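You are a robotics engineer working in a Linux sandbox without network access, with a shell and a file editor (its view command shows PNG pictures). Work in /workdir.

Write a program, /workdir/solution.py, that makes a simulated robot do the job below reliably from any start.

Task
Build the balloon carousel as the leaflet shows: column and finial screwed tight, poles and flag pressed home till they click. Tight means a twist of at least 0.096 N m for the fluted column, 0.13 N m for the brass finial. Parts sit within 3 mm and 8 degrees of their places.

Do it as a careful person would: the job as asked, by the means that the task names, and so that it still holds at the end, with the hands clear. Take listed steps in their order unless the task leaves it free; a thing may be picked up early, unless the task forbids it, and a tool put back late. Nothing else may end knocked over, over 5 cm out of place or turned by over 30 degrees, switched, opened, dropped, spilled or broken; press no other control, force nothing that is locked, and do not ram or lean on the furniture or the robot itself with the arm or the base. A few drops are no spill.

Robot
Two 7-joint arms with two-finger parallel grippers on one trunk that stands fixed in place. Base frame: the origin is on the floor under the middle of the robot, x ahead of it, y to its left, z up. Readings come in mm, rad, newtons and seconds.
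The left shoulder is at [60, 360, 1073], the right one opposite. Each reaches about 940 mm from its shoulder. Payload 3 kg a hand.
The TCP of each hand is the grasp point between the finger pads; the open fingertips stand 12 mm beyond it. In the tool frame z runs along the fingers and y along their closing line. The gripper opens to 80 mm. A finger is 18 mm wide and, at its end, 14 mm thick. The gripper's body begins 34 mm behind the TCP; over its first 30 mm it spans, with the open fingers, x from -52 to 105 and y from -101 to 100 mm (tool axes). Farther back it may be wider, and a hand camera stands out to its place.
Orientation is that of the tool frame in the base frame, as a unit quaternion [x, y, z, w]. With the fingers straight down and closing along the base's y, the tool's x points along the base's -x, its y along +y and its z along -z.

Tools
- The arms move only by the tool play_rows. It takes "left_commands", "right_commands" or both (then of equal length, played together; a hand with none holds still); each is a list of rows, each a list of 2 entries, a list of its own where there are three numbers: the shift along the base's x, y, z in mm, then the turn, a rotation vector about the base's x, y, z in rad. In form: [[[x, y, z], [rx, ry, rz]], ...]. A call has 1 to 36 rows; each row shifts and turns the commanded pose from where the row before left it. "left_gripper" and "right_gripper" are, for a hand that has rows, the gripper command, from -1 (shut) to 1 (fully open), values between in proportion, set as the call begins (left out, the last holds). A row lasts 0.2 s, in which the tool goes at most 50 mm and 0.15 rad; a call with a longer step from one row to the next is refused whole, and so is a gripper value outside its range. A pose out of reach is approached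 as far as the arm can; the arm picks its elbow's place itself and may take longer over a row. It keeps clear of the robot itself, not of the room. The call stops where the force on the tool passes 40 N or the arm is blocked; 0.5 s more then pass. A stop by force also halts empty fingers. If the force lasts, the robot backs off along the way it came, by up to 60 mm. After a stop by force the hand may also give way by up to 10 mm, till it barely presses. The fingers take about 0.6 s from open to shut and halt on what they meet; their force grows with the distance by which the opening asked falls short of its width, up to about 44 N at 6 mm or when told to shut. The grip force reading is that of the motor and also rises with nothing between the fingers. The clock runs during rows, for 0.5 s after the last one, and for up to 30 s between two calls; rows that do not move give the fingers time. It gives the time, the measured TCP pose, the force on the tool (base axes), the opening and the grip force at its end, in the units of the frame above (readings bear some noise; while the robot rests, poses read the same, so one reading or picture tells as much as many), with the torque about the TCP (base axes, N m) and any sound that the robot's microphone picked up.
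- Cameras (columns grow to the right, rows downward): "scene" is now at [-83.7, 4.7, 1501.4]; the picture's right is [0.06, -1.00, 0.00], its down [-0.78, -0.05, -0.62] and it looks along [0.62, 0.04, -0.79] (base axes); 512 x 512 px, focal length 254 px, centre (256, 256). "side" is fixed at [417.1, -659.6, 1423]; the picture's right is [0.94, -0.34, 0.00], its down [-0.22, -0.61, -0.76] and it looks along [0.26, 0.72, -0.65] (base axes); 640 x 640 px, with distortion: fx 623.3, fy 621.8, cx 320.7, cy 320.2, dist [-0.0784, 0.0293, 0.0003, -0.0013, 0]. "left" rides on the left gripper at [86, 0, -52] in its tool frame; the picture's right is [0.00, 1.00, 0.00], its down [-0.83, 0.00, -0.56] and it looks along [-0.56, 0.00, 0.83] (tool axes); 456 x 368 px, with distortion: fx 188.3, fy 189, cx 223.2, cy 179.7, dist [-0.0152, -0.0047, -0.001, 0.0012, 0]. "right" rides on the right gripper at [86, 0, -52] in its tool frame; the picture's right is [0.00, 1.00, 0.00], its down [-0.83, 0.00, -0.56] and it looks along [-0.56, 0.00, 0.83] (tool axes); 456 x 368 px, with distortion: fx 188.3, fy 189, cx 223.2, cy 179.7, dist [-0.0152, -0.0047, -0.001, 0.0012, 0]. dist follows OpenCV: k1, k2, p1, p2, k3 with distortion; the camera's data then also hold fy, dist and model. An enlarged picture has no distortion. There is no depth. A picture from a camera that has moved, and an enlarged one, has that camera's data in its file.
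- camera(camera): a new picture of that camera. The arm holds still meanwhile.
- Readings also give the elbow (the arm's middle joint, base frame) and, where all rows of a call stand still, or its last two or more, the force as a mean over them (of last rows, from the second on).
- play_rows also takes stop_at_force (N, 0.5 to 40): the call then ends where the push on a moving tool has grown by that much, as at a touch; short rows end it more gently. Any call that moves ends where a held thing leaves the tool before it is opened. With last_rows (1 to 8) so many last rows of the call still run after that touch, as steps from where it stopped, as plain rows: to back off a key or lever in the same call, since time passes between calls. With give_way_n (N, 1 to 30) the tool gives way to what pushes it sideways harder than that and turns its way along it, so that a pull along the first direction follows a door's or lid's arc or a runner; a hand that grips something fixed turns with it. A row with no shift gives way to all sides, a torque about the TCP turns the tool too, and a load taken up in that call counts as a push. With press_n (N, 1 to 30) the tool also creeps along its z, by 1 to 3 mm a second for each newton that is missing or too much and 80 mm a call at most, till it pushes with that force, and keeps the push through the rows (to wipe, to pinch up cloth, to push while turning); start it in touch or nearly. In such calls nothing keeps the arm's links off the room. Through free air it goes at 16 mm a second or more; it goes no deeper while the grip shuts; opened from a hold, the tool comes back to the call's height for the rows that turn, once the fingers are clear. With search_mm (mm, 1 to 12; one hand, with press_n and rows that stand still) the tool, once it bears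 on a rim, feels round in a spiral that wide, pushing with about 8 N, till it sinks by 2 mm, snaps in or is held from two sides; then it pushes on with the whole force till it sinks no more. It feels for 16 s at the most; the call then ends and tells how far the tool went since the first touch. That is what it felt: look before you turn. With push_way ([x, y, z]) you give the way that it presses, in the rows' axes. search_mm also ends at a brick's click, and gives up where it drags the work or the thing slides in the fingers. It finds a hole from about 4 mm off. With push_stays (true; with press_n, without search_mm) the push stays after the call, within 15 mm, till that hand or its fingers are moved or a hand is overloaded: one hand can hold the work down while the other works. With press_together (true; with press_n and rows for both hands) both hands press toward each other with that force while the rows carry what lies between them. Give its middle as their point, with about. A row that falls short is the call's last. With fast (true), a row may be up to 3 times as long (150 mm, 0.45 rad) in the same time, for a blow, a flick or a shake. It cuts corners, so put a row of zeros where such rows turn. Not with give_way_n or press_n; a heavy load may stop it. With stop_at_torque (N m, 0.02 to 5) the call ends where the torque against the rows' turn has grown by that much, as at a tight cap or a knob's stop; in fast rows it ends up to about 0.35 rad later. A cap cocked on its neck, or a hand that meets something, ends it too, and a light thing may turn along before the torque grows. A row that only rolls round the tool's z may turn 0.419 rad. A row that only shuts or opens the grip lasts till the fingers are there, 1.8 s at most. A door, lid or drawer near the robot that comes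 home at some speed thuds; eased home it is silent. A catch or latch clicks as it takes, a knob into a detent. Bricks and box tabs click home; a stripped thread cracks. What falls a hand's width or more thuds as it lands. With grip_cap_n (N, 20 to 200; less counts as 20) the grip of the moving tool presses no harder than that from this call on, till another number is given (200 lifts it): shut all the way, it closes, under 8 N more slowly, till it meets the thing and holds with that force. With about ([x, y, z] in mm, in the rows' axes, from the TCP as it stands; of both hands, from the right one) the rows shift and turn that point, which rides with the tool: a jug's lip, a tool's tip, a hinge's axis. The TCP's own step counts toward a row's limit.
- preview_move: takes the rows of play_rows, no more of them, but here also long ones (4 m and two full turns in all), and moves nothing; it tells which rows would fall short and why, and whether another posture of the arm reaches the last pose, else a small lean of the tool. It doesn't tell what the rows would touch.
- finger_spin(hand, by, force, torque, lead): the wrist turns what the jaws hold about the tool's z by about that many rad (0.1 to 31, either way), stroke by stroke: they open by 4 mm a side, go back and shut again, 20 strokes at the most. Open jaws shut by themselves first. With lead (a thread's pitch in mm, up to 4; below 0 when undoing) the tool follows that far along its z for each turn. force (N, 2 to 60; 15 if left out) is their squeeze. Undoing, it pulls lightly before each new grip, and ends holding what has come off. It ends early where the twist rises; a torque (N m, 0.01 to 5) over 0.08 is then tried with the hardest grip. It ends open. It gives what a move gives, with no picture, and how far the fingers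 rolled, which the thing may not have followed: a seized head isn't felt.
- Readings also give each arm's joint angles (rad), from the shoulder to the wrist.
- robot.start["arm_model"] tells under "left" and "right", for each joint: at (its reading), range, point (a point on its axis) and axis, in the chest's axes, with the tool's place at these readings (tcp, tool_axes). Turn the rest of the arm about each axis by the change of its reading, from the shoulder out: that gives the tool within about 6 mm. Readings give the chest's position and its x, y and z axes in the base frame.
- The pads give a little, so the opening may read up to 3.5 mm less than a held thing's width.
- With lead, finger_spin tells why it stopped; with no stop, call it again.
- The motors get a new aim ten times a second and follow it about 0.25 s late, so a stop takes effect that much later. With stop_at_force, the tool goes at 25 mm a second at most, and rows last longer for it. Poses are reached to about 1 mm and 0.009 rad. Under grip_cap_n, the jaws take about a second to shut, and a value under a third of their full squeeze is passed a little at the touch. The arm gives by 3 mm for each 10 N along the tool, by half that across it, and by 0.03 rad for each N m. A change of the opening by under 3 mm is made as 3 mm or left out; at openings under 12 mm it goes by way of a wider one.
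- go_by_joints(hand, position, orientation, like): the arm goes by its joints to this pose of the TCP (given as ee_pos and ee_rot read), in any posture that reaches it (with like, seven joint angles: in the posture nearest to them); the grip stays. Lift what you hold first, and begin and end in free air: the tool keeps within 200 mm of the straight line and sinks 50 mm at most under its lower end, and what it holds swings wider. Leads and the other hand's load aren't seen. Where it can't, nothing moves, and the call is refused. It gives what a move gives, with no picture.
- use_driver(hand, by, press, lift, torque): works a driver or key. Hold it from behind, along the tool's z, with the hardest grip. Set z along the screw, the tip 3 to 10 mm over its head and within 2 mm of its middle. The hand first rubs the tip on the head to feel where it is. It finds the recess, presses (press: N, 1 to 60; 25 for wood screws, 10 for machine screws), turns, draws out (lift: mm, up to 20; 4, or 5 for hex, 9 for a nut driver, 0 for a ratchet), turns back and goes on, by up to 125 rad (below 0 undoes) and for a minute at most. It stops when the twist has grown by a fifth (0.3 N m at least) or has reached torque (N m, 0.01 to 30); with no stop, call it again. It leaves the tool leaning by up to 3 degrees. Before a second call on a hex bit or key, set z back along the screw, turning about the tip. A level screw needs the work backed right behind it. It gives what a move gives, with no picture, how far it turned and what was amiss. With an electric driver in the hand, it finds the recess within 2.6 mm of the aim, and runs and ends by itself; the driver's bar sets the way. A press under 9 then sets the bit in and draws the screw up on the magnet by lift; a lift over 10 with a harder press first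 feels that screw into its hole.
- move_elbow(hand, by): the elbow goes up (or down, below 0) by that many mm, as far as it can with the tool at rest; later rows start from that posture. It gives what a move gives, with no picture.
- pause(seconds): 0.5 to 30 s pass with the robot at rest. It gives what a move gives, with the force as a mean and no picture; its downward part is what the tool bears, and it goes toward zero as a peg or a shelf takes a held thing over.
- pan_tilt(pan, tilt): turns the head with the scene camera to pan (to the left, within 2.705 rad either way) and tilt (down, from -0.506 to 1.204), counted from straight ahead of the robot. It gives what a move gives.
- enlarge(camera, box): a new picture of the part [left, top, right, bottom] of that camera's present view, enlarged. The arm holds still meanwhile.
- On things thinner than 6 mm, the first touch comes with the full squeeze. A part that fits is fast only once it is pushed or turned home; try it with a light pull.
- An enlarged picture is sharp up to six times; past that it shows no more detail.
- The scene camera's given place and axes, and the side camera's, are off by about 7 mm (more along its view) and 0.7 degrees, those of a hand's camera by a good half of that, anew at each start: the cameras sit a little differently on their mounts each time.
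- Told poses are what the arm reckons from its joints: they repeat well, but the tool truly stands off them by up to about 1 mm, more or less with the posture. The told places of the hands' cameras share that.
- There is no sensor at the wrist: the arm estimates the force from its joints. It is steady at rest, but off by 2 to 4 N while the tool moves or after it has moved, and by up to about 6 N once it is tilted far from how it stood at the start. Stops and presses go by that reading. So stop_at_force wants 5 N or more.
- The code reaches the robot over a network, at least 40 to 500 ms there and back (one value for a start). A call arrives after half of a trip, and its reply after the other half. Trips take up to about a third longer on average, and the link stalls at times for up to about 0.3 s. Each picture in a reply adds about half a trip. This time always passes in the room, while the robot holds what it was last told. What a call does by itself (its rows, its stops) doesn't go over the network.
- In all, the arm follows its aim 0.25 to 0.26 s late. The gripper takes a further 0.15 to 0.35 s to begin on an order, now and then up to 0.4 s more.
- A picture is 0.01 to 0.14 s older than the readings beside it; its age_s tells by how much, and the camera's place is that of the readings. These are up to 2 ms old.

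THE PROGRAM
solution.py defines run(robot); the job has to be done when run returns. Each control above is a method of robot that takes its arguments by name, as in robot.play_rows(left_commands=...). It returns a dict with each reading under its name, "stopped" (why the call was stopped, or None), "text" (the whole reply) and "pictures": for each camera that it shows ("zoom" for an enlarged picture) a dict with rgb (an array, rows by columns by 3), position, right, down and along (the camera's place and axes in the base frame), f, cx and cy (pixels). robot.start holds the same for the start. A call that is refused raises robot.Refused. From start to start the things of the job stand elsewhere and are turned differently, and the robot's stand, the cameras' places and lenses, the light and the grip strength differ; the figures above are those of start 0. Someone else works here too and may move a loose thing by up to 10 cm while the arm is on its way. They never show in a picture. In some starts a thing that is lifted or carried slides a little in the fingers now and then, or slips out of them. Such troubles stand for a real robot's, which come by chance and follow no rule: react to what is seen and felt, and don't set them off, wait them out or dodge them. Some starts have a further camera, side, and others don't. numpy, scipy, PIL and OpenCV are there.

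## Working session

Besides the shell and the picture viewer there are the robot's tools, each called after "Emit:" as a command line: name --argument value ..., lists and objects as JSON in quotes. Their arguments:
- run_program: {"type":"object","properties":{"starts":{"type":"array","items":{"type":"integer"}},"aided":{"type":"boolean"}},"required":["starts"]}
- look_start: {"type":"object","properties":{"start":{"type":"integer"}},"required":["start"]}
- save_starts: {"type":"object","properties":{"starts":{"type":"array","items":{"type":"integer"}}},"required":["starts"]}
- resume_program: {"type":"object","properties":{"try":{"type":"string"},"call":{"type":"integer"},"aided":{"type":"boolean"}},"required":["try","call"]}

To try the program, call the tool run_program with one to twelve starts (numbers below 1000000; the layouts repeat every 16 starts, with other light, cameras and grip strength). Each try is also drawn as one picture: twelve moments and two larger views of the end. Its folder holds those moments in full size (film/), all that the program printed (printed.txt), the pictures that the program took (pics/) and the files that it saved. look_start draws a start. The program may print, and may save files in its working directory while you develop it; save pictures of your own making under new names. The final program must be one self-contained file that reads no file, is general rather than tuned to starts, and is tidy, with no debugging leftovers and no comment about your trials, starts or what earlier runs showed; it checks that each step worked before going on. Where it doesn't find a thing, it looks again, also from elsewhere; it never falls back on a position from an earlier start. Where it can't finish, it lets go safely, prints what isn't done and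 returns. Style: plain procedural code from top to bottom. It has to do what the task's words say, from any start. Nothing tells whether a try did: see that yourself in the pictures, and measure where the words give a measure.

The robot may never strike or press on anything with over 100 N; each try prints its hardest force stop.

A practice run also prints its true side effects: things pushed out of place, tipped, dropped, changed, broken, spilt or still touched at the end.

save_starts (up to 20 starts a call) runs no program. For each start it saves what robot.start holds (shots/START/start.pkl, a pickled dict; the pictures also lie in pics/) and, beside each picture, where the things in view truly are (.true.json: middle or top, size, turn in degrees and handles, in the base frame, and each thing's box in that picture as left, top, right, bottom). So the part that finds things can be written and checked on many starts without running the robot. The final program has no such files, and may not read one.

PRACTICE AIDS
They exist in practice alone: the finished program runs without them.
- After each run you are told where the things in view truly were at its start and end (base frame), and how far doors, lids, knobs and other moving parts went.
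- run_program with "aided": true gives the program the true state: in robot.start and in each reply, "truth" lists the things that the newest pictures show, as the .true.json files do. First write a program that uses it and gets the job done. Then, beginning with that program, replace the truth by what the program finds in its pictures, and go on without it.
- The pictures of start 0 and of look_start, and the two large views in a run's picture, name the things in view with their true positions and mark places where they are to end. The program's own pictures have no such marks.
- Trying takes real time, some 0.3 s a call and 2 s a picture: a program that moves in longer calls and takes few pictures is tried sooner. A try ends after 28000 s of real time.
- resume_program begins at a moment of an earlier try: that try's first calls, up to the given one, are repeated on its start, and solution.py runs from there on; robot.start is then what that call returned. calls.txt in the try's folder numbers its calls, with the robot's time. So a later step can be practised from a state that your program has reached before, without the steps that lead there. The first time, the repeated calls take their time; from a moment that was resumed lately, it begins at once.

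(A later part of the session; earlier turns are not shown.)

```bash
cd /workdir; cat src/e_arms.py src/f_look.py
```

```text
# ---------------------------------------------------------------- the arms

ELBOW_IN = np.array([-0.2, 0.2, 1, 0, 0, 0, 0])  # a change of the joints that swings an arm away from the wall


def other(hand):
    return HANDS[1 - HANDS.index(hand)]


def sense_of(hand):
    """1 for the right arm, and -1 for the left, which is its mirror image."""
    return np.sign(arms[hand]["axis"][0, 2])


def toward_shoulder(hand, places):
    return unit((arms[hand]["point"][0] - places) * [1, 1, 0])


def read_arms(start):
    chest = (np.array(start["chest position"]), np.array(start["chest axes"]).T)
    for hand in HANDS:
        model = {key: np.array(value, float) for key, value in start["arm_model"][hand].items()}
        arms[hand] = dict(at=model["at"], range=model["range"], point=place_points(chest, model["point"]),
                          axis=unit(model["axis"] @ chest[1].T),
                          tool=compose(chest, (model["tcp"], turn(turn_vector(model["tool_axes"].T)))))


def arm_chain(hand, joints):
    """For many sets of joint angles: the tool's poses, and a point on each joint's axis and that axis."""
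    arm = arms[hand]
    link, points, axes = (np.zeros((len(joints), 3)), np.tile(LEVEL, (len(joints), 1, 1))), [], []
    for point, axis, angle in zip(arm["point"], arm["axis"], (joints - arm["at"]).T):
        points.append(link[0] + link[1] @ point)
        axes.append(link[1] @ axis)
        turned = link[1] @ turn(np.outer(angle, axis))
        link = (points[-1] - turned @ point, turned)
    return compose(link, arm["tool"]), np.stack(points, 1), np.stack(axes, 1)


def solve_joints(hand, poses, joints):
    """Joint angles that reach the poses, sought from the given ones with the elbow's swivel kept; and which do."""
    low, high = arms[hand]["range"].T + [[0.08], [-0.08]]
    low[3], low[6], high[6] = 0.6, low[6] + 0.14, high[6] - 0.14
    joints, active = joints.copy(), np.arange(len(joints))
    for _ in range(25):
        tool, points, axes = arm_chain(hand, joints[active])
        miss = np.concatenate([(poses[0][active] - tool[0]) / 300,
                               turn_vector(poses[1][active] @ tool[1].transpose(0, 2, 1))], 1)
        slopes = np.concatenate([np.cross(axes, tool[0][:, None] - points) / 300, axes], 2)
        slopes[:, 2] = 0
        damped = slopes.transpose(0, 2, 1) @ slopes + 1e-3 * np.eye(6)
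        step = (slopes @ np.linalg.solve(damped, miss[..., None]))[..., 0]
        joints[active] += step / np.maximum(1, np.abs(step[:, :6]).max(1, keepdims=True) / 0.4)
        joints[:, :6] = np.clip(joints[:, :6], low[:6], high[:6])
        active = active[np.abs(miss).max(1) > 1e-3]
        if not len(active):
            break
    middle = (low[6] + high[6]) / 2
    joints[:, 6] = wrap(joints[:, 6] - middle) + middle
    reached = (joints[:, 6] > low[6]) & (joints[:, 6] < high[6])
    reached[active] = False
    return joints, reached


def arm_balls(hand, joints):
    """An arm from its shoulder to its flange as balls, for many postures."""
    tool, points, axes = arm_chain(hand, joints)
    shoulder, upper, elbow, wrist = (points[:, joint] for joint in (0, 2, 3, 5))
    hinge, side, fingers = axes[:, 3], axes[:, 5] * sense_of(hand), tool[1][:, :, 2]
    back = axes[:, 4] * np.sign((axes[:, 4] * (elbow - wrist)).sum(1, keepdims=True))
    balls = [(shoulder + 0.7 * (upper - shoulder), 65), (elbow + 52 * hinge, 65), (elbow - 52 * hinge, 65),
             (wrist + 330 * back, 62), (wrist + 260 * back, 60), (wrist + 180 * back + 45 * side, 50),
             (wrist + 95 * back + 75 * side, 48), (wrist + 80 * side, 56), (wrist - 5 * side, 54),
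             (tool[0] - 245 * fingers, 50), (tool[0] - 200 * fingers, 50), (tool[0] - 140 * fingers, 52)]
    return np.stack([np.column_stack([centre, np.full(len(centre), radius)]) for centre, radius in balls], 1)


def obstacles(hand, near, reach, skip):
    """The parts, the leaflets, the boards' rims and the other arm as balls, as far as they are near some places."""
    balls = [known_balls(skip), state["sheet"], state["rims"]]
    if other(hand) not in skip:
        gripper = np.array([[0, -65, -65], [0, 0, -65], [0, 65, -65], [85, 0, -65], [0, 0, -15]])
        balls.append(np.column_stack([place_points(tool_pose(other(hand)), gripper), np.full(len(gripper), 68)]))
        balls.append(arm_balls(other(hand), joints_of(other(hand))[None])[0] + [0, 0, 0, 15])
    balls = np.concatenate(balls)
    return balls[cKDTree(near.reshape(-1, 3)).query(balls[:, :3])[0] < reach + balls[:, 3]]


def ball_gap(balls, others):
    """For each set of balls, the least gap to other balls and to the wall."""
    gap = state["wall"] - (balls[..., 1] + balls[..., 3]).max(1)
    for ball in balls.transpose(1, 0, 2) if len(others) else ():
        gap = np.minimum(gap, (cdist(ball[:, :3], others[:, :3]) - others[:, 3]).min(1) - ball[:, 3])
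    return gap


def hand_gap(hand, tool, opening, skip=()):
    """For many poses of the tool, the least gap between the hand and anything else."""
    boxes = hand_boxes(opening)
    corners = place_points(tool, np.concatenate([grid(*zip(low, high)) for low, high in boxes]))
    over = corners[..., 2] - state["table"] - on_map(state["heights"], corners)
    gap = np.minimum(2 * over.min(1), state["wall"] - corners[..., 1].max(1))
    balls = obstacles(hand, tool[0], 185, skip).astype(np.float32)
    if len(balls):
        local = ((balls[:, :3] - tool[0][:, None]) @ tool[1]).astype(np.float32)
        for low, high in boxes.astype(np.float32):
            outside = local - np.clip(local, low, high)
            gap = np.minimum(gap, (np.sqrt(np.einsum("nmi,nmi->nm", outside, outside)) - balls[:, 3]).min(1))
    return gap


def arm_gap(hand, joints, skip=()):
    """For many postures, the least gap between the arm and anything else, less a margin."""
    balls = arm_balls(hand, joints)
    over = (balls[..., 2] - balls[..., 3]).min(1) - state["table"] - 30
    return np.minimum(ball_gap(balls, obstacles(hand, balls[..., :3], 110, skip)), over) - 6


def load_gap(hand, tool):
    """For many poses of the tool, the least gap between the part that it holds and anything else."""
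    balls = balls_at(kind_of(load["name"]), compose(tool, load["pose"]))
    over = balls[..., 2] - balls[..., 3] - state["table"] - on_map(state["heights"], balls[..., :3])
    return np.minimum(ball_gap(balls, obstacles(hand, balls[..., :3], 50, [])), over.min(1))


def rank_postures(hand, tool, opening, skip=(), least=2.0):
    """For many poses of the tool, the best posture of the arm and its cost, which is infinite where there is none."""
    gap = hand_gap(hand, tool, opening, skip)
    shoulder = arms[hand]["point"][0]
    free = np.flatnonzero((gap > least) & (np.linalg.norm(tool[0] - shoulder, axis=1) < 1000))
    best, costs = np.zeros((len(gap), 7)), np.full(len(gap), np.inf)
    for swivel in (0.0, -0.5, 0.5, -1.0) if len(free) else ():
        seeds = np.tile([0, 0.5, swivel, 1.7, 0, 1.0, 0], (len(free), 1))
        bearing = np.arctan2(*(tool[0][free] - shoulder)[:, 1::-1].T)
        seeds[:, 0] = bearing * sense_of(hand) - 0.7 * swivel
        joints, reached = solve_joints(hand, (tool[0][free], tool[1][free]), seeds)
        room = np.minimum(arm_gap(hand, joints, skip), 40)
        slack = np.abs(joints[..., None] - arms[hand]["range"]).min((1, 2))
        cost = (0.3 * abs(swivel) + 5 / np.maximum(room, 0.1) + 5 / np.minimum(gap[free], 25)
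                + 3 * np.maximum(0.5 - slack, 0) + 3 * np.maximum(0.9 - joints[:, 3], 0)
                + 5 * np.maximum(0.4 - joints[:, 5], 0) + 0.3 * np.maximum(np.abs(joints[:, 4]) - 1, 0)
                + np.abs(joints - joints_of(hand)) @ [0, 0, 0.2, 0, 0, 0, 0.04])
        better = reached & (room > 0) & (cost < costs[free])
        best[free[better]], costs[free[better]] = joints[better], cost[better]
    return best, costs


def rank_descents(hand, tool, hover, opening, skip):
    """For many poses of the tool, the posture from which to come straight down on each, and its cost."""
    joints, costs = rank_postures(hand, tool, opening, skip)
    good = np.flatnonzero(np.isfinite(costs))
    if len(good):
        low, hover = (tool[0][good], tool[1][good]), np.broadcast_to(hover, costs.shape)[good, None]
        above, clear = solve_joints(hand, raised(low, hover), joints[good])
        clear &= (arm_gap(hand, above, skip) > 0) & (np.abs(above - joints[good]).max(1) < 0.8)
        for share in np.arange(1, 7) / 6:
            clear &= hand_gap(hand, raised(low, share * hover), opening, skip) > 2
        joints[good], costs[good[~clear]] = above, np.inf
    return joints, costs


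def whim(costs):
    """Chance costs that grow with each setback, so that a choice that failed is not made again and again."""
    return state["doubt"] * state["dice"].random(len(costs))


def cheapest(costs, count):
    return [choice for choice in np.argsort(costs)[:count] if np.isfinite(costs[choice])]


def between(start, end):
    """Postures on the straight way between two, at short steps."""
    return np.linspace(start, end, 2 + int(np.abs((end - start) * [1, 1, 1, 1, 0.5, 0.5, 0.3]).max() / 0.012))


def route(hand, goal):
    """Postures that lead up, across and down again to a goal without touching anything; None if there are none."""
    def gaps(joints):
        tool = arm_chain(hand, joints)[0]
        gap = hand_gap(hand, tool, opening_of(hand))
        return np.minimum(gap, load_gap(hand, tool)) if holds(hand) else gap

    def clear(path, margin):
        return all(arm_gap(hand, part).min() > min(margin / 2 + 2, arm_room) and gaps(part).min() > margin
                   for part in (path[::5], path))

    arm_room = arm_gap(hand, np.array([joints_of(hand), goal])).min() - 1
    lifts = np.array([0, 20, 45, 75, 110, 150, 200, 260])
    ladders = []
    for end in (joints_of(hand), goal):
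        ends = np.tile(end, (len(lifts), 1))
        place, axes = arm_chain(hand, ends)[0]
        inward = toward_shoulder(hand, place) * np.maximum(lifts - 110, 0)[:, None] * 0.5
        rungs = solve_joints(hand, (place + np.outer(lifts, UP) + inward, axes), ends)[0]
        rungs[:, 6] = end[6] + wrap(rungs[:, 6] - end[6])
        gap = gaps(rungs)
        usable = np.logical_and.accumulate((gap > min(gap[0] - 3, 5)) & (arm_gap(hand, rungs) > min(arm_room, 3)))
        ladders.append(list(zip(lifts[usable], rungs[usable])))
    ways = sorted(((up + down + 500 * bend, start, end, bend) for up, start in ladders[0] for down, end in ladders[1]
                   for bend in (0, 0.3, 0.6, 1.0)), key=lambda way: way[0])
    for margin in (18, 8, 3):
        for _, start, end, bend in ways:
            way = [start, (start + end) / 2 + bend * ELBOW_IN, end] if bend else [start, end]
            path = np.concatenate([between(*leg) for leg in zip(way, way[1:])])[::2]
            place = arm_chain(hand, path)[0][0]
            high = np.linalg.norm((place[0] - place[-1])[:2]) < 70 or place[:, 2].min() > state["table"] + 185
            if (high or holds(hand) or margin < 8) and clear(path, margin):
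                return [joints_of(hand), *way, goal]
    return None


# ---------------------------------------------------------------- moving

STILL = [[0.0, 0.0, 0.0], [0.0, 0.0, 0.0]]


def listen(reply):
    """Note whether the last thing heard was a part clicking home or coming loose again."""
    for sound in re.findall("snap|click|pop", " ".join(re.findall("heard:.*", reply.get("text", "")))):
        state["clicked"] = sound != "pop"
    return reply


def note(reply):
    state["reading"] = listen(reply)
    return reply


def tool_pose(hand):
    reading = state["reading"]
    return np.array(reading[f"{hand}_ee_pos"]), Rotation.from_quat(reading[f"{hand}_ee_rot"]).as_matrix()


def joints_of(hand):
    return np.array(state["reading"][f"{hand}_joint angles"])


def opening_of(hand):
    return state["reading"][f"{hand}_opening"]


def holds(hand):
    return load.get("hand") == hand


def play(robot, hand, rows, **options):
    return note(robot.play_rows(**{f"{hand}_commands": np.asarray(rows, float).tolist()}, **options))


def grip(robot, hand, opening, **options):
    """Drive the jaws to an opening, and tell the one that they come to."""
    play(robot, hand, [STILL], **{f"{hand}_gripper": float(np.clip(opening / 40 - 1, -1, 1))}, **options)
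    return opening_of(hand)


def shift(robot, hand, way, swing=(0, 0, 0), step=20, **options):
    """Shift and turn the tool along a straight line."""
    count = int(np.clip(np.ceil(max(np.linalg.norm(way) / step, np.linalg.norm(swing) / 0.12)), 1, 36))
    return play(robot, hand, [[np.divide(way, count), np.divide(swing, count)]] * count, **options)


def move(robot, hand, pose, **options):
    place, axes = tool_pose(hand)
    return shift(robot, hand, pose[0] - place, turn_vector(pose[1] @ axes.T), **options)


def go_by_joints(robot, hand, joints):
    place, axes = arm_chain(hand, joints[None])[0]
    return note(robot.go_by_joints(hand=hand, position=place[0].tolist(),
                                   orientation=Rotation.from_matrix(axes[0]).as_quat().tolist(),
                                   like=np.clip(joints, *arms[hand]["range"].T).tolist()))


def rows_through(places, axes):
    """The rows that lead from each of many poses to the next."""
    return np.stack([np.diff(places, axis=0), turn_vector(axes[1:] @ axes[:-1].transpose(0, 2, 1))], 1)


def sweep(robot, hand, start, end):
    """Follow the straight way between two postures gently, by rows."""
    place, axes = arm_chain(hand, between(start, end))[0]
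    steps = (np.linalg.norm(rows_through(place, axes), axis=2) / [30, 0.1]).max(1)
    gone = np.r_[0, np.cumsum(steps)]
    picks = np.minimum(np.searchsorted(gone, np.linspace(0, gone[-1], 2 + int(gone[-1]))[1:]), len(gone) - 1)
    now = tool_pose(hand)
    place, axes = np.concatenate([[now[0]], place[picks]]), np.concatenate([[now[1]], axes[picks]])
    return play(robot, hand, rows_through(place, axes))


def travel(robot, hand, goal):
    """Take an arm to a posture, up and down by rows and across by its joints; tells whether there was a way."""
    way = route(hand, goal) or []
    for leg, (start, end) in enumerate(zip(way, way[1:])):
        size = (np.abs(end - start) * [1, 1, 1, 1, 0.6, 0.6, 0.3]).max()
        gentle = leg in (0, len(way) - 2) or size < 0.06
        stops = np.linspace(start, end, 2 + int(size))
        for first, last in zip(stops, stops[1:]) if size > 0.002 else ():
            try:
                reply = sweep(robot, hand, first, last) if gentle else go_by_joints(robot, hand, last)
            except robot.Refused:
                return False
            if reply["stopped"]:
                raise Setback(reply["stopped"])
    return bool(way)


def reach_one(robot, hand, tool, extra=0.0):
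    """Bring a hand to the handiest of many poses; tells whether it can reach one."""
    joints, costs = rank_postures(hand, tool, opening_of(hand), least=8)
    return any(travel(robot, hand, joints[choice]) for choice in cheapest(costs + extra, 8))


def park(robot, hand):
    """Take an arm back from the table, out of the other one's way."""
    places = grid([340, 400, 460, 520, 580], [160, 210, 260, 320, 380], [1160])
    extra = (places[:, 0] - 1.5 * places[:, 1]) / 150
    places[:, 1] *= np.sign(arms[hand]["point"][0, 1])
    extra += 9 * (places[:, 1] > state["wall"] - 215)
    if tool_pose(hand)[0][2] < 1150:
        reach_one(robot, hand, (places, np.tile(FINGERS_DOWN, (len(places), 1, 1))), extra)


def take_turn(robot, hand):
    """Give a hand the room to itself, and reckon heights as its arm does."""
    park(robot, other(hand))
    state["table"] = state["levels"].get(hand, state["table"])


# ---------------------------------------------------------------- looking

# the hand, its place, and how far to the left (in pixels) its pictures are aimed
VIEWPOINTS = (("right", (580, -300, 1080), 0), ("right", (620, -110, 1080), -20),
              ("left", (600, 170, 1080), 55), ("left", (620, 20, 1080), 25))
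ZOOM_HEIGHT = 373 / 456


def enlarge(robot, hand, centre, half):
    """An enlarged view from a hand's camera, of a box given by its middle and half its width."""
    frame = np.array(state["lens"][hand]["rgb"].shape[1::-1])
    half = np.minimum(np.array([half, half * ZOOM_HEIGHT]), frame / 2)
    centre = np.clip(centre, half, frame - half)
    reply = listen(robot.enlarge(camera=hand, box=[int(edge) for edge in (*(centre - half), *(centre + half))]))
    return make_view(hand, reply["pictures"]["zoom"], opening_of(hand))


def snap(robot, hand, points, margin):
    """An enlarged view that shows some points with a margin round them."""
    lens = state["lens"][hand]
    wide = dict(hand=hand, told=compose(tool_pose(hand), (CAMERA_AT, CAMERA_AXES)), f=lens["f"],
                centre=np.array([lens["cx"], lens["cy"]]))
    pixels, depth = project(wide, points)
    margin = margin * lens["f"] / depth[:, None]
    low, high = (pixels - margin).min(0), (pixels + margin).max(0)
    return enlarge(robot, hand, (low + high) / 2, max(34, *((high - low) / [2.2, 2.2 * ZOOM_HEIGHT])))


def snap_part(robot, hand, name, pose, margin):
    balls = balls_at(kind_of(name), pose)
    return snap(robot, hand, balls[:, :3], balls[:, 3:] + margin)


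def aim_camera(robot, hand, point, distance, bearing, lean, name=None):
    """Point a hand's camera at a place or a part, from about the given tool heading and lean of the view."""
    off = grid(np.arange(-5, 6) * 0.25, [-0.4, -0.2, 0, 0.2, 0.4], [0, 35, 80])
    axes = about(2, bearing + off[:, 0]) @ about(1, CAMERA_LEAN - lean - off[:, 1]) @ FINGERS_DOWN
    eyes = point - (axes @ CAMERA_AXES[:, 2]) * (distance + off[:, 2:])
    costs = np.abs(off) @ [2, 2, 0.015] + 4 * hidden(eyes, point, {name})
    return reach_one(robot, hand, (eyes - axes @ CAMERA_AT, axes), costs)


def survey(robot, attempt):
    """Pictures of the whole table from four places, which differ from one attempt to the next."""
    views = []
    for hand, place, aside in VIEWPOINTS:
        if not holds(hand):
            take_turn(robot, hand)
            grip(robot, hand, 80)
            steps = (np.arange(3) + attempt) % 3
            places = place + np.outer(steps, [20, -35 * np.sign(place[1]), 0])
            if reach_one(robot, hand, (places, np.tile(FINGERS_DOWN, (3, 1, 1))), np.arange(3)):
                middle = state["lens"][hand]["cx"] + aside
                views += [enlarge(robot, hand, (middle + off, row), 70) for row in (110, 205) for off in (-66, 66)]
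    return views


def scan(robot, place, bearing):
    """Pictures of the table round a place, from close by."""
    hand = "left" if place[1] > 0 else "right"
    take_turn(robot, hand)
    if not aim_camera(robot, hand, place, 320, bearing, 0.4):
        return []
    middle = np.array([state["lens"][hand]["cx"], state["lens"][hand]["cy"]])
    return [enlarge(robot, hand, middle + tile, 62) for tile in grid([-58, 58], [-52, 40])]


def circle_base(robot):
    """Pictures of the base from several sides, by both hands."""
    views = []
    for hand, side in (("left", 1), ("right", -1)):
        take_turn(robot, hand)
        for bearing, lean in ((0.9, 0.6), (-0.3, 0.85), (-1.4, 0.5), (-2.6, 0.45), (-3.3, 0.1)):
            if aim_camera(robot, hand, things["base"][0] + 40 * UP, 240, side * bearing, lean, "base"):
                views.append(snap_part(robot, hand, "base", things["base"], 16))
    return views


def find_base(views):
    """Find the base anew; of headings that look alike it is given the one nearest to the last."""
    last = things.get("base")
    pose, sure = settle_pose(views, "base", last) if last else (None, 0.0)
    if sure < 0.45:
        for name in seats:
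            del things[name]
        heights = np.arange(640, 860, 15) if not state["table"] else [state["table"] + BASE_TOP]
        pose, sure = search(views, "base", grid(np.arange(500, 950, 8), np.arange(-400, 450, 8), heights))
    if last:
        set_base(last)
    if sure < 0.25:
        raise Setback("the base is not to be seen")
    set_base(fit_carousel(views_of(views, pose[0]), pose[0], np.pi)[0] if last else pose)


def settle_in(robot, attempt):
    """Learn the room and the hands' cameras, and find the base. Returns pictures of the whole table."""
    views = survey(robot, attempt)
    state["white"] = {hand: balance_white([view for view in views if view["hand"] == hand]) for hand in HANDS}
    things.clear()
    state["table"] = 0.0
    find_base(views)
    state["table"] = things["base"][0][2]
    map_room(views)
    state["heights"] = np.full(state["heights"].shape, 160.0)
    around = circle_base(robot)
    bases = {hand: calibrate(around + views, hand) for hand in HANDS}
    state["levels"] = {hand: base[0][2] for hand, base in bases.items()}
    set_base(((bases["left"][0] + bases["right"][0]) / 2, bases["left"][1]))
    state["table"] = things["base"][0][2]
    map_room(views)
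    return views


def shows_in_place(views, name):
    """Whether the pictures bear out that a part is where it is thought to be."""
    mark_sight(views, name)
    pose, sure = fit(views_of(views, things[name][0]), kind_of(name), things[name], [name], [1, 1, 1, 0.01, 0.01, 0.1])
    return sure * min(1.0, float(colour_score(views, name, pose))) > 0.3


def order_poles():
    """The poles are alike, so those that still stand go on first and leave room round one that has fallen."""
    poles = sorted((things.pop(name) for name in POLES if name in things and name not in seats),
                   key=lambda pose: tilt(pose[1]) > 0.2)
    things.update(zip([name for name in POLES if name not in seats], poles))


def take_stock(robot, attempt):
    """Find the base and the loose parts afresh; those that don't show well are sought from closer by."""
    if state["levels"]:
        views = survey(robot, attempt)
        find_base(views)
    else:
        views = settle_in(robot, attempt)
    if load:
        return
    doubted = state.pop("doubted", None)
    if doubted and not shows_in_place(views, doubted):
        del seats[doubted]
    loose = [name for name in SEARCH_ORDER if name not in seats]
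    for name in loose:
        things.pop(name, None)
    places = grid([620, 820], np.linspace(-380, state["wall"] - 120, 4))
    if "lost_at" in state:
        lost_at = state.pop("lost_at")[:2]
        places = [lost_at, lost_at, *places[np.argsort(np.linalg.norm(places - lost_at, axis=1))]]
    places, hinted = list(places), set()
    for count in range(12):
        map_table(views)
        for name in [name for name in loose if name not in things]:
            pose, sure = search(views, name, spots_for(name))
            if sure > max(0.46 - 0.015 * count, 0.35):
                things[name] = pose
            elif sure > 0.28 and name not in hinted:
                hinted.add(name)
                places.insert(0, pose[0][:2])
        if all(name in things for name in loose) or not places:
            break
        views += scan(robot, np.r_[places.pop(0), state["table"]], (attempt + count) % 3 * 1.3 - 1.3)
    map_table(views)
    order_poles()


def begin(robot):
    """Forget all, and take the room to be tight until it has been seen."""
    for record in (state, things, seats, load):
        record.clear()
    note(robot.start)
    read_arms(robot.start)
    blank = np.zeros((len(MAP_X), len(MAP_Y)))
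    balls = arm_balls("left", joints_of("left")[None])[0]
    state.update(offset={hand: np.zeros(6) for hand in HANDS}, lens=robot.start["pictures"], table=0.0, levels={},
                 boards=blank, around_boards=blank, heights=blank, back=np.full(len(MAP_Y), MAP_X[-1]),
                 sheet=np.zeros((0, 4)), rims=np.zeros((0, 4)), wall=(balls[:, 1] + balls[:, 3]).max() + 10,
                 dice=np.random.default_rng(0), doubt=0.0, clicked=False, step=None)
```

```bash
cd /workdir; cat src/g_take.py
```

```text
# ---------------------------------------------------------------- planning how to take a part

# the height at which the jaws take a part, its width there, and the height that the fingertips have to stay over
GRIPS = dict(base=(48, 8, 43.5), column=(115, 5.4, 104), pole=(110, 5.8, 31), balloon=(35, 30.4, 2),
             canopy=(32, 23.8, 27.5), finial=(8, 24.8, 2), flag=(12, 13.9, 2))
FALLEN_GRIPS = dict(column=((85, 55, 25), 23.6), pole=((108, 80, 45), 5.8))
SKIM = 1.6  # how close to the table the fingertips come
SQUEEZE = dict(balloon=25)
PITCHES = np.arange(-4, 5) * 0.2
YAWS = np.arange(24) * np.pi / 12


def floor_of(name):
    """The height of a part's lowest point, or of what it rests on if that seems higher."""
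    return lowest(kind_of(name), things[name]) - min(drop_of(name, things[name]), 0)


def tip_depth(pitch):
    """How far under the TCP the fingertips are."""
    return 12 * np.cos(pitch) + 9 * np.abs(np.sin(pitch))


def grasps(name, skews):
    """Poses of the tool from which a part can be taken with level jaws, and what goes with them."""
    kind, (place, axes) = kind_of(name), things[name]
    *heights, width, clearance = GRIPS[kind]
    if tilt(axes) < 0.2:
        yaws = heading(axes) + np.array([0, np.pi]) if kind == "flag" else YAWS
    else:
        (heights, width), clearance = FALLEN_GRIPS.get(kind, (heights, width)), SKIM
        yaws = np.arctan2(axes[1, 2], axes[0, 2]) + grid([0, np.pi], skews).sum(1)
    yaw, pitch, height = grid(yaws, [0] if kind == "flag" and tilt(axes) < 0.2 else PITCHES, heights).T
    points = place + np.outer(height, axes[:, 2])
    points[:, 2] = np.maximum(points[:, 2], floor_of(name) + clearance + tip_depth(pitch))
    top = balls_at(kind, things[name]) @ [0, 0, 1, 1]
    return dict(tool=(points, about(2, yaw) @ about(1, pitch) @ FINGERS_DOWN), height=height, width=width,
                opening=width + 13, hover=max(38, top.max() - points[:, 2].min() + 33))


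def slant_of(held):
    """The angle between a held part's axis and the fingers; zero if it hangs straight from them."""
    return np.arctan2(held[1][..., 0, 2], -held[1][..., 2, 2])


def sight_costs(tool, points):
    """For many poses of the tool, the cost of a poor view of the carousel and of a point on it."""
    top = top_piece()[0]
    eyes, axes = compose(tool, (CAMERA_AT, CAMERA_AXES))
    rim = (things[top][0] + key_of(top) + ring(62, 0, 16) - eyes[:, None]) @ axes
    shown = (np.abs(rim[..., :2]) < rim[..., 2:] * [1.1, 0.9]).all(-1).mean(-1)
    steep = unit(eyes - points)[:, 2] > 0.96
    return np.where(shown < 0.3, np.inf, 2 * (1 - shown) + 1.5 * hidden(eyes, points, {top}) + steep)


def rank_goals(hand, held, opening, goals, skip):
    """For a part held in some way, the posture from which to lower it to each of its goals, and its cost."""
    tool = compose(goals["poses"], invert(held))
    joints, costs = rank_descents(hand, tool, goals["hover"], opening, skip)
    if "entries" in goals:
        costs += sight_costs(raised(tool, goals["hover"][:, None]), goals["entries"])
    return joints, costs + goals["costs"]


def plan_grasp(name, goals, skews):
    """The hand, the grasp and the posture that best suit both taking a part and bringing it to one of its goals."""
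    ways = grasps(name, skews)
    held = compose(invert(ways["tool"]), things[name])
    slants = slant_of(held).round(1)
    best, upright = dict(cost=np.inf), "entries" in goals or name == "base"
    for hand in HANDS:
        joints, costs = rank_descents(hand, ways["tool"], ways["hover"], ways["opening"], [other(hand)])
        costs += whim(costs) + 6 * np.abs(held[1][:, 1, 2])
        if upright:
            costs += np.where(np.abs(slants) < 1.65, 2 * np.abs(slants) + (slants != 0), np.inf)
        tried = []
        for choice in cheapest(costs, 99):
            hold = (slants[choice], ways["height"][choice]) if upright else choice
            if costs[choice] < best["cost"] and hold not in tried and len(tried) < 16:
                tried.append(hold)
                one = (held[0][choice], held[1][choice])
                cost = costs[choice] + rank_goals(hand, one, ways["opening"], goals, [other(hand), name])[1].min()
                if cost < best["cost"]:
                    best = dict(cost=cost, hand=hand, choice=choice, joints=joints[choice], opening=ways["opening"])
    return best if np.isfinite(best["cost"]) else None


# ---------------------------------------------------------------- taking a part

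def steer(robot, hand, tool, point=np.zeros(3)):
    """Move the tool to a pose, and true up the place of a point that rides with it."""
    aim = tool[0] + tool[1] @ point
    reply = move(robot, hand, tool, step=10)
    for _ in range(3):
        miss = aim - place_points(tool_pose(hand), point[None])[0]
        if reply["stopped"] or np.linalg.norm(miss * [1, 1, 0.4]) < 0.35:
            break
        reply = shift(robot, hand, miss)
    if reply["stopped"]:
        raise Setback(reply["stopped"])


def lower(robot, hand, depth, force=7):
    """Go straight down, ever slower, till the tool is pushed back; tells how much of the depth is left."""
    goal, before, left = tool_pose(hand)[0][2] - depth, np.inf, depth
    for limit in range(force, force + 4):  # the arm's own friction can pass for a touch
        steps = np.linspace(3.5, 1.2, int(np.clip(left / 2.35 + 1, 1, 36)))
        play(robot, hand, [[-step * UP, np.zeros(3)] for step in steps * left / steps.sum()], stop_at_force=limit)
        left = tool_pose(hand)[0][2] - goal
        if left < 1.2 or before - left < 1 or state["reading"][f"{hand}_force"][2] > 0.6 * limit:
            break
        before = left
    return left


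def lift(robot, hand, height):
    reply = shift(robot, hand, height * UP, step=10)
    if reply["stopped"]:
        raise Setback(reply["stopped"])


def descend(robot, hand, name, tool, hover, beyond=0):
    """Bring the fingers straight down by a part; by going some way beyond, they feel for the table."""
    steer(robot, hand, raised(tool, hover))
    if lower(robot, hand, tool_pose(hand)[0][2] - tool[0][2] + beyond) > 3 + beyond:
        raise Setback(f"the fingers met something over the {name}")
    if state["reading"]["stopped"] or beyond:
        lift(robot, hand, 1.5 if state["reading"]["stopped"] else beyond)


def locate(views, name):
    """See whether a loose part is where it is thought to be; tells how far it is from there."""
    kind, before = kind_of(name), things[name]
    mark_sight(views, name)
    pose, sure = settle_pose(views, name, before)
    if sure * min(1.0, float(colour_score(views, name, pose))) < 0.36:
        pose, sure = search(views, name, before[0] + before[1] @ key_of(kind) + grid(*[np.arange(-30, 31, 3)] * 3))
    if sure < 0.36:
        state["lost_at"] = before[0]
        raise Setback(f"the {name} is not where it was")
    things[name] = pose
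    set_base(things["base"])
    ends = on_axis(0, length_of(kind), 2)
    return np.linalg.norm(place_points(pose, ends) - place_points(before, ends), axis=1).max()


def look_closely(robot, name):
    """Measure a loose part from two sides."""
    middle = things[name][0] + things[name][1][:, 2] * length_of(kind_of(name)) / 2
    hand, views = "left" if middle[1] > 0 else "right", []
    take_turn(robot, hand)
    for bearing, lean in ((-0.8, 0.55), (0.6, 0.35)):
        if aim_camera(robot, hand, middle, 200, bearing * np.sign(middle[1]), lean, name):
            views.append(snap_part(robot, hand, name, things[name], 25))
    if views:
        locate(views, name)


def pick_up(robot, name, goals, skews=(0,)):
    """Take a part, in a way that suits its goals, without lifting it yet; tells whether there is such a way."""
    for _ in range(4):
        plan = plan_grasp(name, goals, skews)
        if not plan:
            return False
        hand, standing = plan["hand"], tilt(things[name][1]) < 0.2
        take_turn(robot, hand)
        grip(robot, hand, plan["opening"])
        if not travel(robot, hand, plan["joints"]):
            state["doubt"] += 1
        elif (locate([snap_part(robot, hand, name, things[name], 14)], name) < 6
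              and standing == (tilt(things[name][1]) < 0.2)):
            break
    else:
        raise Setback(f"the hand does not get over the {name}")
    ways = grasps(name, skews)
    tool, height = tuple(part[plan["choice"]] for part in ways["tool"]), ways["height"][plan["choice"]]
    descend(robot, hand, name, tool, ways["hover"], 0 if standing else 5)
    width = grip(robot, hand, 0, grip_cap_n=SQUEEZE.get(kind_of(name), 200))
    if state["reading"]["stopped"] or not max(1.2, ways["width"] - 6) < width < ways["width"] + 5:
        state["lost_at"] = things[name][0]
        raise Setback(f"the fingers missed the {name}")
    place, axes = compose(invert(tool_pose(hand)), things[name])
    grasped = place + axes[:, 2] * height
    if abs(slant_of((place, axes))) < 0.1:  # the pads' grooves set it straight
        axes = about(2, heading(axes)) @ np.diag([1.0, -1.0, -1.0])
        grasped[0] = 0
    load.update(name=name, hand=hand, pose=(grasped * [1, 0, 1] - axes[:, 2] * height, axes), width=width,
                height=height, opening=ways["opening"], hover=ways["hover"], origin=things[name], failures=0)
    if name != "base":
        del things[name]
    return True


def load_pose():
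    return compose(tool_pose(load["hand"]), load["pose"])


def still_held():
    """Whether a part is still between the jaws; if it has gone, its last place is noted."""
    if load and opening_of(load["hand"]) < max(0.9, load["width"] - 4.5):
        state["lost_at"] = load_pose()[0]
        load.clear()
    return bool(load)


def check_load():
    name = load["name"]
    if not still_held():
        raise Setback(f"the {name} slipped out of the fingers")


def hangs_straight():
    return abs(slant_of(load["pose"])) < 0.03


def fit_load(view, swung):
    """The pose at which a view best shows the held part, which may have slid or swung; and how sure that is."""
    name, kind, frame = load["name"], kind_of(load["name"]), view["tool"][1]
    reach, swings = (25, np.arange(-4, 5) * 0.08) if swung else (10, [0])
    skews, give = (swings, 0.1) if kind == "balloon" else ([0], 0.03)  # only a round thing sits askew between the pads
    if hangs_straight() and not swung:
        ways, spread = frame.T[1:] * [[0.15], [1]], [0.4, 0.5, 3, 0.02, 0.03, 0.05]
    else:
        ways, spread = (frame @ CAMERA_AXES).T[:2] * [[0.3], [0.6]], [2, 0.5, 2, give, 0.1, give]
    turns = turn(grid(swings, skews) @ [LEVEL[1], np.cross(LEVEL[1], load["pose"][1][:, 2])])
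    poses = [compose(view["tool"], compose((np.zeros(3), axes), load["pose"])) for axes in turns]
    moved = sorted((slide([view], kind, pose, [name], ways, reach) for pose in poses), key=surety)[-3:]
    found = [fit([view], kind, pose, [name], spread, frame, load["height"], (3, 2.5, 2, 1.5, 1, 0.6, 0.4))
             for pose in (poses[len(poses) // 2], *(pose for pose, _ in moved))]
    return max((found[0][0], found[0][1] + 0.02), *found[1:], key=surety)


def look_at_load(robot):
    """Measure how the part sits in the fingers."""
    for margin, enough in ((10, 0.48), (25, 0.33)):
        check_load()
        view = snap_part(robot, load["hand"], load["name"], load_pose(), margin)
        pose, sure = fit_load(view, False)
        if sure < 0.66 or not hangs_straight():
            pose, sure = max((pose, sure + 0.08), fit_load(view, True), key=surety)
        if sure > enough:
            load["pose"] = compose(invert(view["tool"]), pose)
            return
        grip(robot, load["hand"], 0)
    check_load()
    raise Setback(f"the {load['name']} does not sit well in the fingers")


def carry(robot, goals):
    """Bring the held part over the handiest of its goals; tells which that is, or None if none can be reached."""
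    joints, costs = rank_goals(load["hand"], load["pose"], load["opening"], goals, [])
    costs += whim(costs)
    choice = next((choice for choice in cheapest(costs, 8) if travel(robot, load["hand"], joints[choice])), None)
    check_load()
    return choice


def release(robot):
    """Open the jaws and draw the hand up and away."""
    hand, opening, hover = load["hand"], load["opening"], load["hover"]
    load.clear()
    grip(robot, hand, opening)
    lift(robot, hand, hover)


def free_spots(around, reach, room, skip):
    """Places on the bare table round a point, and what it costs that they have less room than wished."""
    spots = np.r_[around[:2], state["table"]] + grid(*[np.arange(-reach, reach + 1, 10)] * 2, [0])
    taken = (state["heights"] > 0) | (MAP_X[:, None] < state["front"]) | (MAP_X[:, None] > state["back"] - 40)
    edge = on_map(ndimage.distance_transform_edt(~taken & (MAP_Y < state["wall"] - 60)) * CELL, spots)
    balls = known_balls(skip)
    gap = (cdist(spots[:, :2], balls[:, :2]) - balls[:, 3]).min(1)
    return spots, np.minimum(edge, gap), np.maximum(room - gap, 0) / 15


def far_apart(spots, costs, count, distance):
    """The cheapest few spots that lie some way from each other."""
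    picks = []
    for choice in cheapest(costs, 600):
        if len(picks) < count and all(np.linalg.norm(spots[choice] - spots[pick]) > distance for pick in picks):
            picks.append(choice)
    return picks


def spare_goals(name, pose):
    """Free places near the robot where a part can be laid as it lies, with its top toward the robot."""
    kind, wish = kind_of(name), np.array([630, 0.6 * pose[0][1], state["table"]])
    spots, gap, costs = free_spots(wish, 200, 130, [name])
    need = 20 + max(length_of(kind) / 2, radius_of(kind))
    costs += np.linalg.norm(spots - wish, axis=1) / 80 + np.maximum(need - gap, 0)
    spot, swing = grid(far_apart(spots, costs, 4, 50), YAWS[::2]).T
    spot, axes = spot.astype(int), about(2, swing) @ pose[1]
    places = spots[spot] - axes[:, :, 2] * [1, 1, 0] * length_of(kind) / 2
    places[:, 2] += pose[0][2] - lowest(kind, pose) + 5
    return dict(poses=(places, axes), hover=30, costs=costs[spot] + 4 * axes[:, 0, 2])


def lay_down(robot, *choices):
    """Put the held part down at the first set of goals that can be reached, or else where it is."""
    for goals in choices:
        if carry(robot, goals) is not None:
            break
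    lower(robot, load["hand"], lowest(kind_of(load["name"]), load_pose()) - state["table"] + 1, 6)
    things[load["name"]] = load_pose()
    state["lost_at"] = load_pose()[0]
    release(robot)


def put_back(robot):
    """Put the held part where it came from, or else on a free place."""
    place, axes = raised(load["origin"], 4)
    origin = dict(poses=(place[None], axes[None]), hover=25, costs=0)
    lay_down(robot, origin, spare_goals(load["name"], load["origin"]))


def plan_push(name):
    """Pushes with shut fingers, drawn at random, that would bring a part out into the open; and their costs."""
    balls, dice, count = balls_at(kind_of(name), things[name]), state["dice"], 8000
    middle = np.average(balls[:, :3], 0, balls[:, 3] ** 3)
    spots, gap, costs = free_spots(middle, 60, 130, [name])
    ways = (spots - middle) * [1, 1, 0]
    others, lengths = obstacles("left", middle, 180, [name, "right"]), np.linalg.norm(ways, axis=1)
    room = [ball_gap(balls + share * np.pad(ways, [(0, 0), (0, 1)])[:, None], others) for share in np.arange(9) / 8]
    usable = (np.min(room, 0) > min(room[0][0] - 1.5, 3)) & (lengths > 30) & (lengths < 66) & (gap > 8)
    costs += np.maximum(45 - gap, 0) / 5 + np.linalg.norm(spots[:, :2] - [630, 0.6 * middle[1]], axis=1) / 80
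    if not usable.any():
        return None
    spot = dice.choice(np.flatnonzero(usable), count)
    extent = (np.linalg.norm(balls[:, :3] - middle, axis=1) + balls[:, 3]).max()
    skew, aside, back = dice.uniform([-0.5, -9, 10], [0.5, 9, extent + 9], (count, 3)).T
    face = about(2, np.arctan2(ways[spot, 1], ways[spot, 0]) + skew)
    pitch, flip = dice.choice([0, 0, -0.4, 0.4, -0.8, 0.8], count), dice.choice([-np.pi / 2, np.pi / 2], count)
    places = middle - unit(ways[spot]) * back[:, None] - 14 * face[..., 0] + aside[:, None] * face[..., 1]
    places[:, 2] = floor_of(name) + SKIM + tip_depth(pitch)
    axes = face @ about(2, flip) @ about(1, pitch) @ FINGERS_DOWN
    places += axes[..., 2] * [-12, -12, 0]
    strokes = ways[spot] + unit(ways[spot]) * back[:, None]
    costs = costs[spot] + back / 8 + 2 * np.abs(skew) + np.abs(aside) / 4 + np.abs(pitch)
    for share in np.arange(9) / 8:
        good = np.flatnonzero(np.isfinite(costs))
        if len(good):
            tool = (places[good] + share * strokes[good], axes[good])
            costs[good[hand_gap("left", tool, 0, ["right", name] if share else ["right"]) < 3]] = np.inf
    picks = cheapest(costs, 600)
    return dict(tool=(places[picks], axes[picks]), strokes=strokes[picks], ways=ways[spot[picks]], costs=costs[picks])


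def push_out(robot, name):
    """Push a part that the jaws don't get round; tells whether there is a way to."""
    pushes, hover, plans = plan_push(name), grasps(name, (0,))["hover"], []
    for hand in HANDS if pushes and len(pushes["costs"]) else ():
        (places, axes), skip = pushes["tool"], [other(hand)]
        joints, costs = rank_descents(hand, (places, axes), hover, 0, skip)
        costs += pushes["costs"] + rank_descents(hand, (places + pushes["strokes"], axes), hover, 0, [*skip, name])[1]
        plans += [(costs[choice], hand, choice, joints[choice]) for choice in cheapest(costs, 3)]
    for _, hand, choice, joints in sorted(plans, key=lambda plan: plan[0]):
        take_turn(robot, hand)
        grip(robot, hand, 0)
        if travel(robot, hand, joints):
            stroke = pushes["strokes"][choice]
            descend(robot, hand, name, tuple(part[choice] for part in pushes["tool"]), hover, 5)
            shift(robot, hand, stroke, step=5, stop_at_force=14)
            shift(robot, hand, -5 * unit(stroke))
            lift(robot, hand, hover)
            things[name] = (things[name][0] + 0.85 * pushes["ways"][choice], things[name][1])
            return True
    return False
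```

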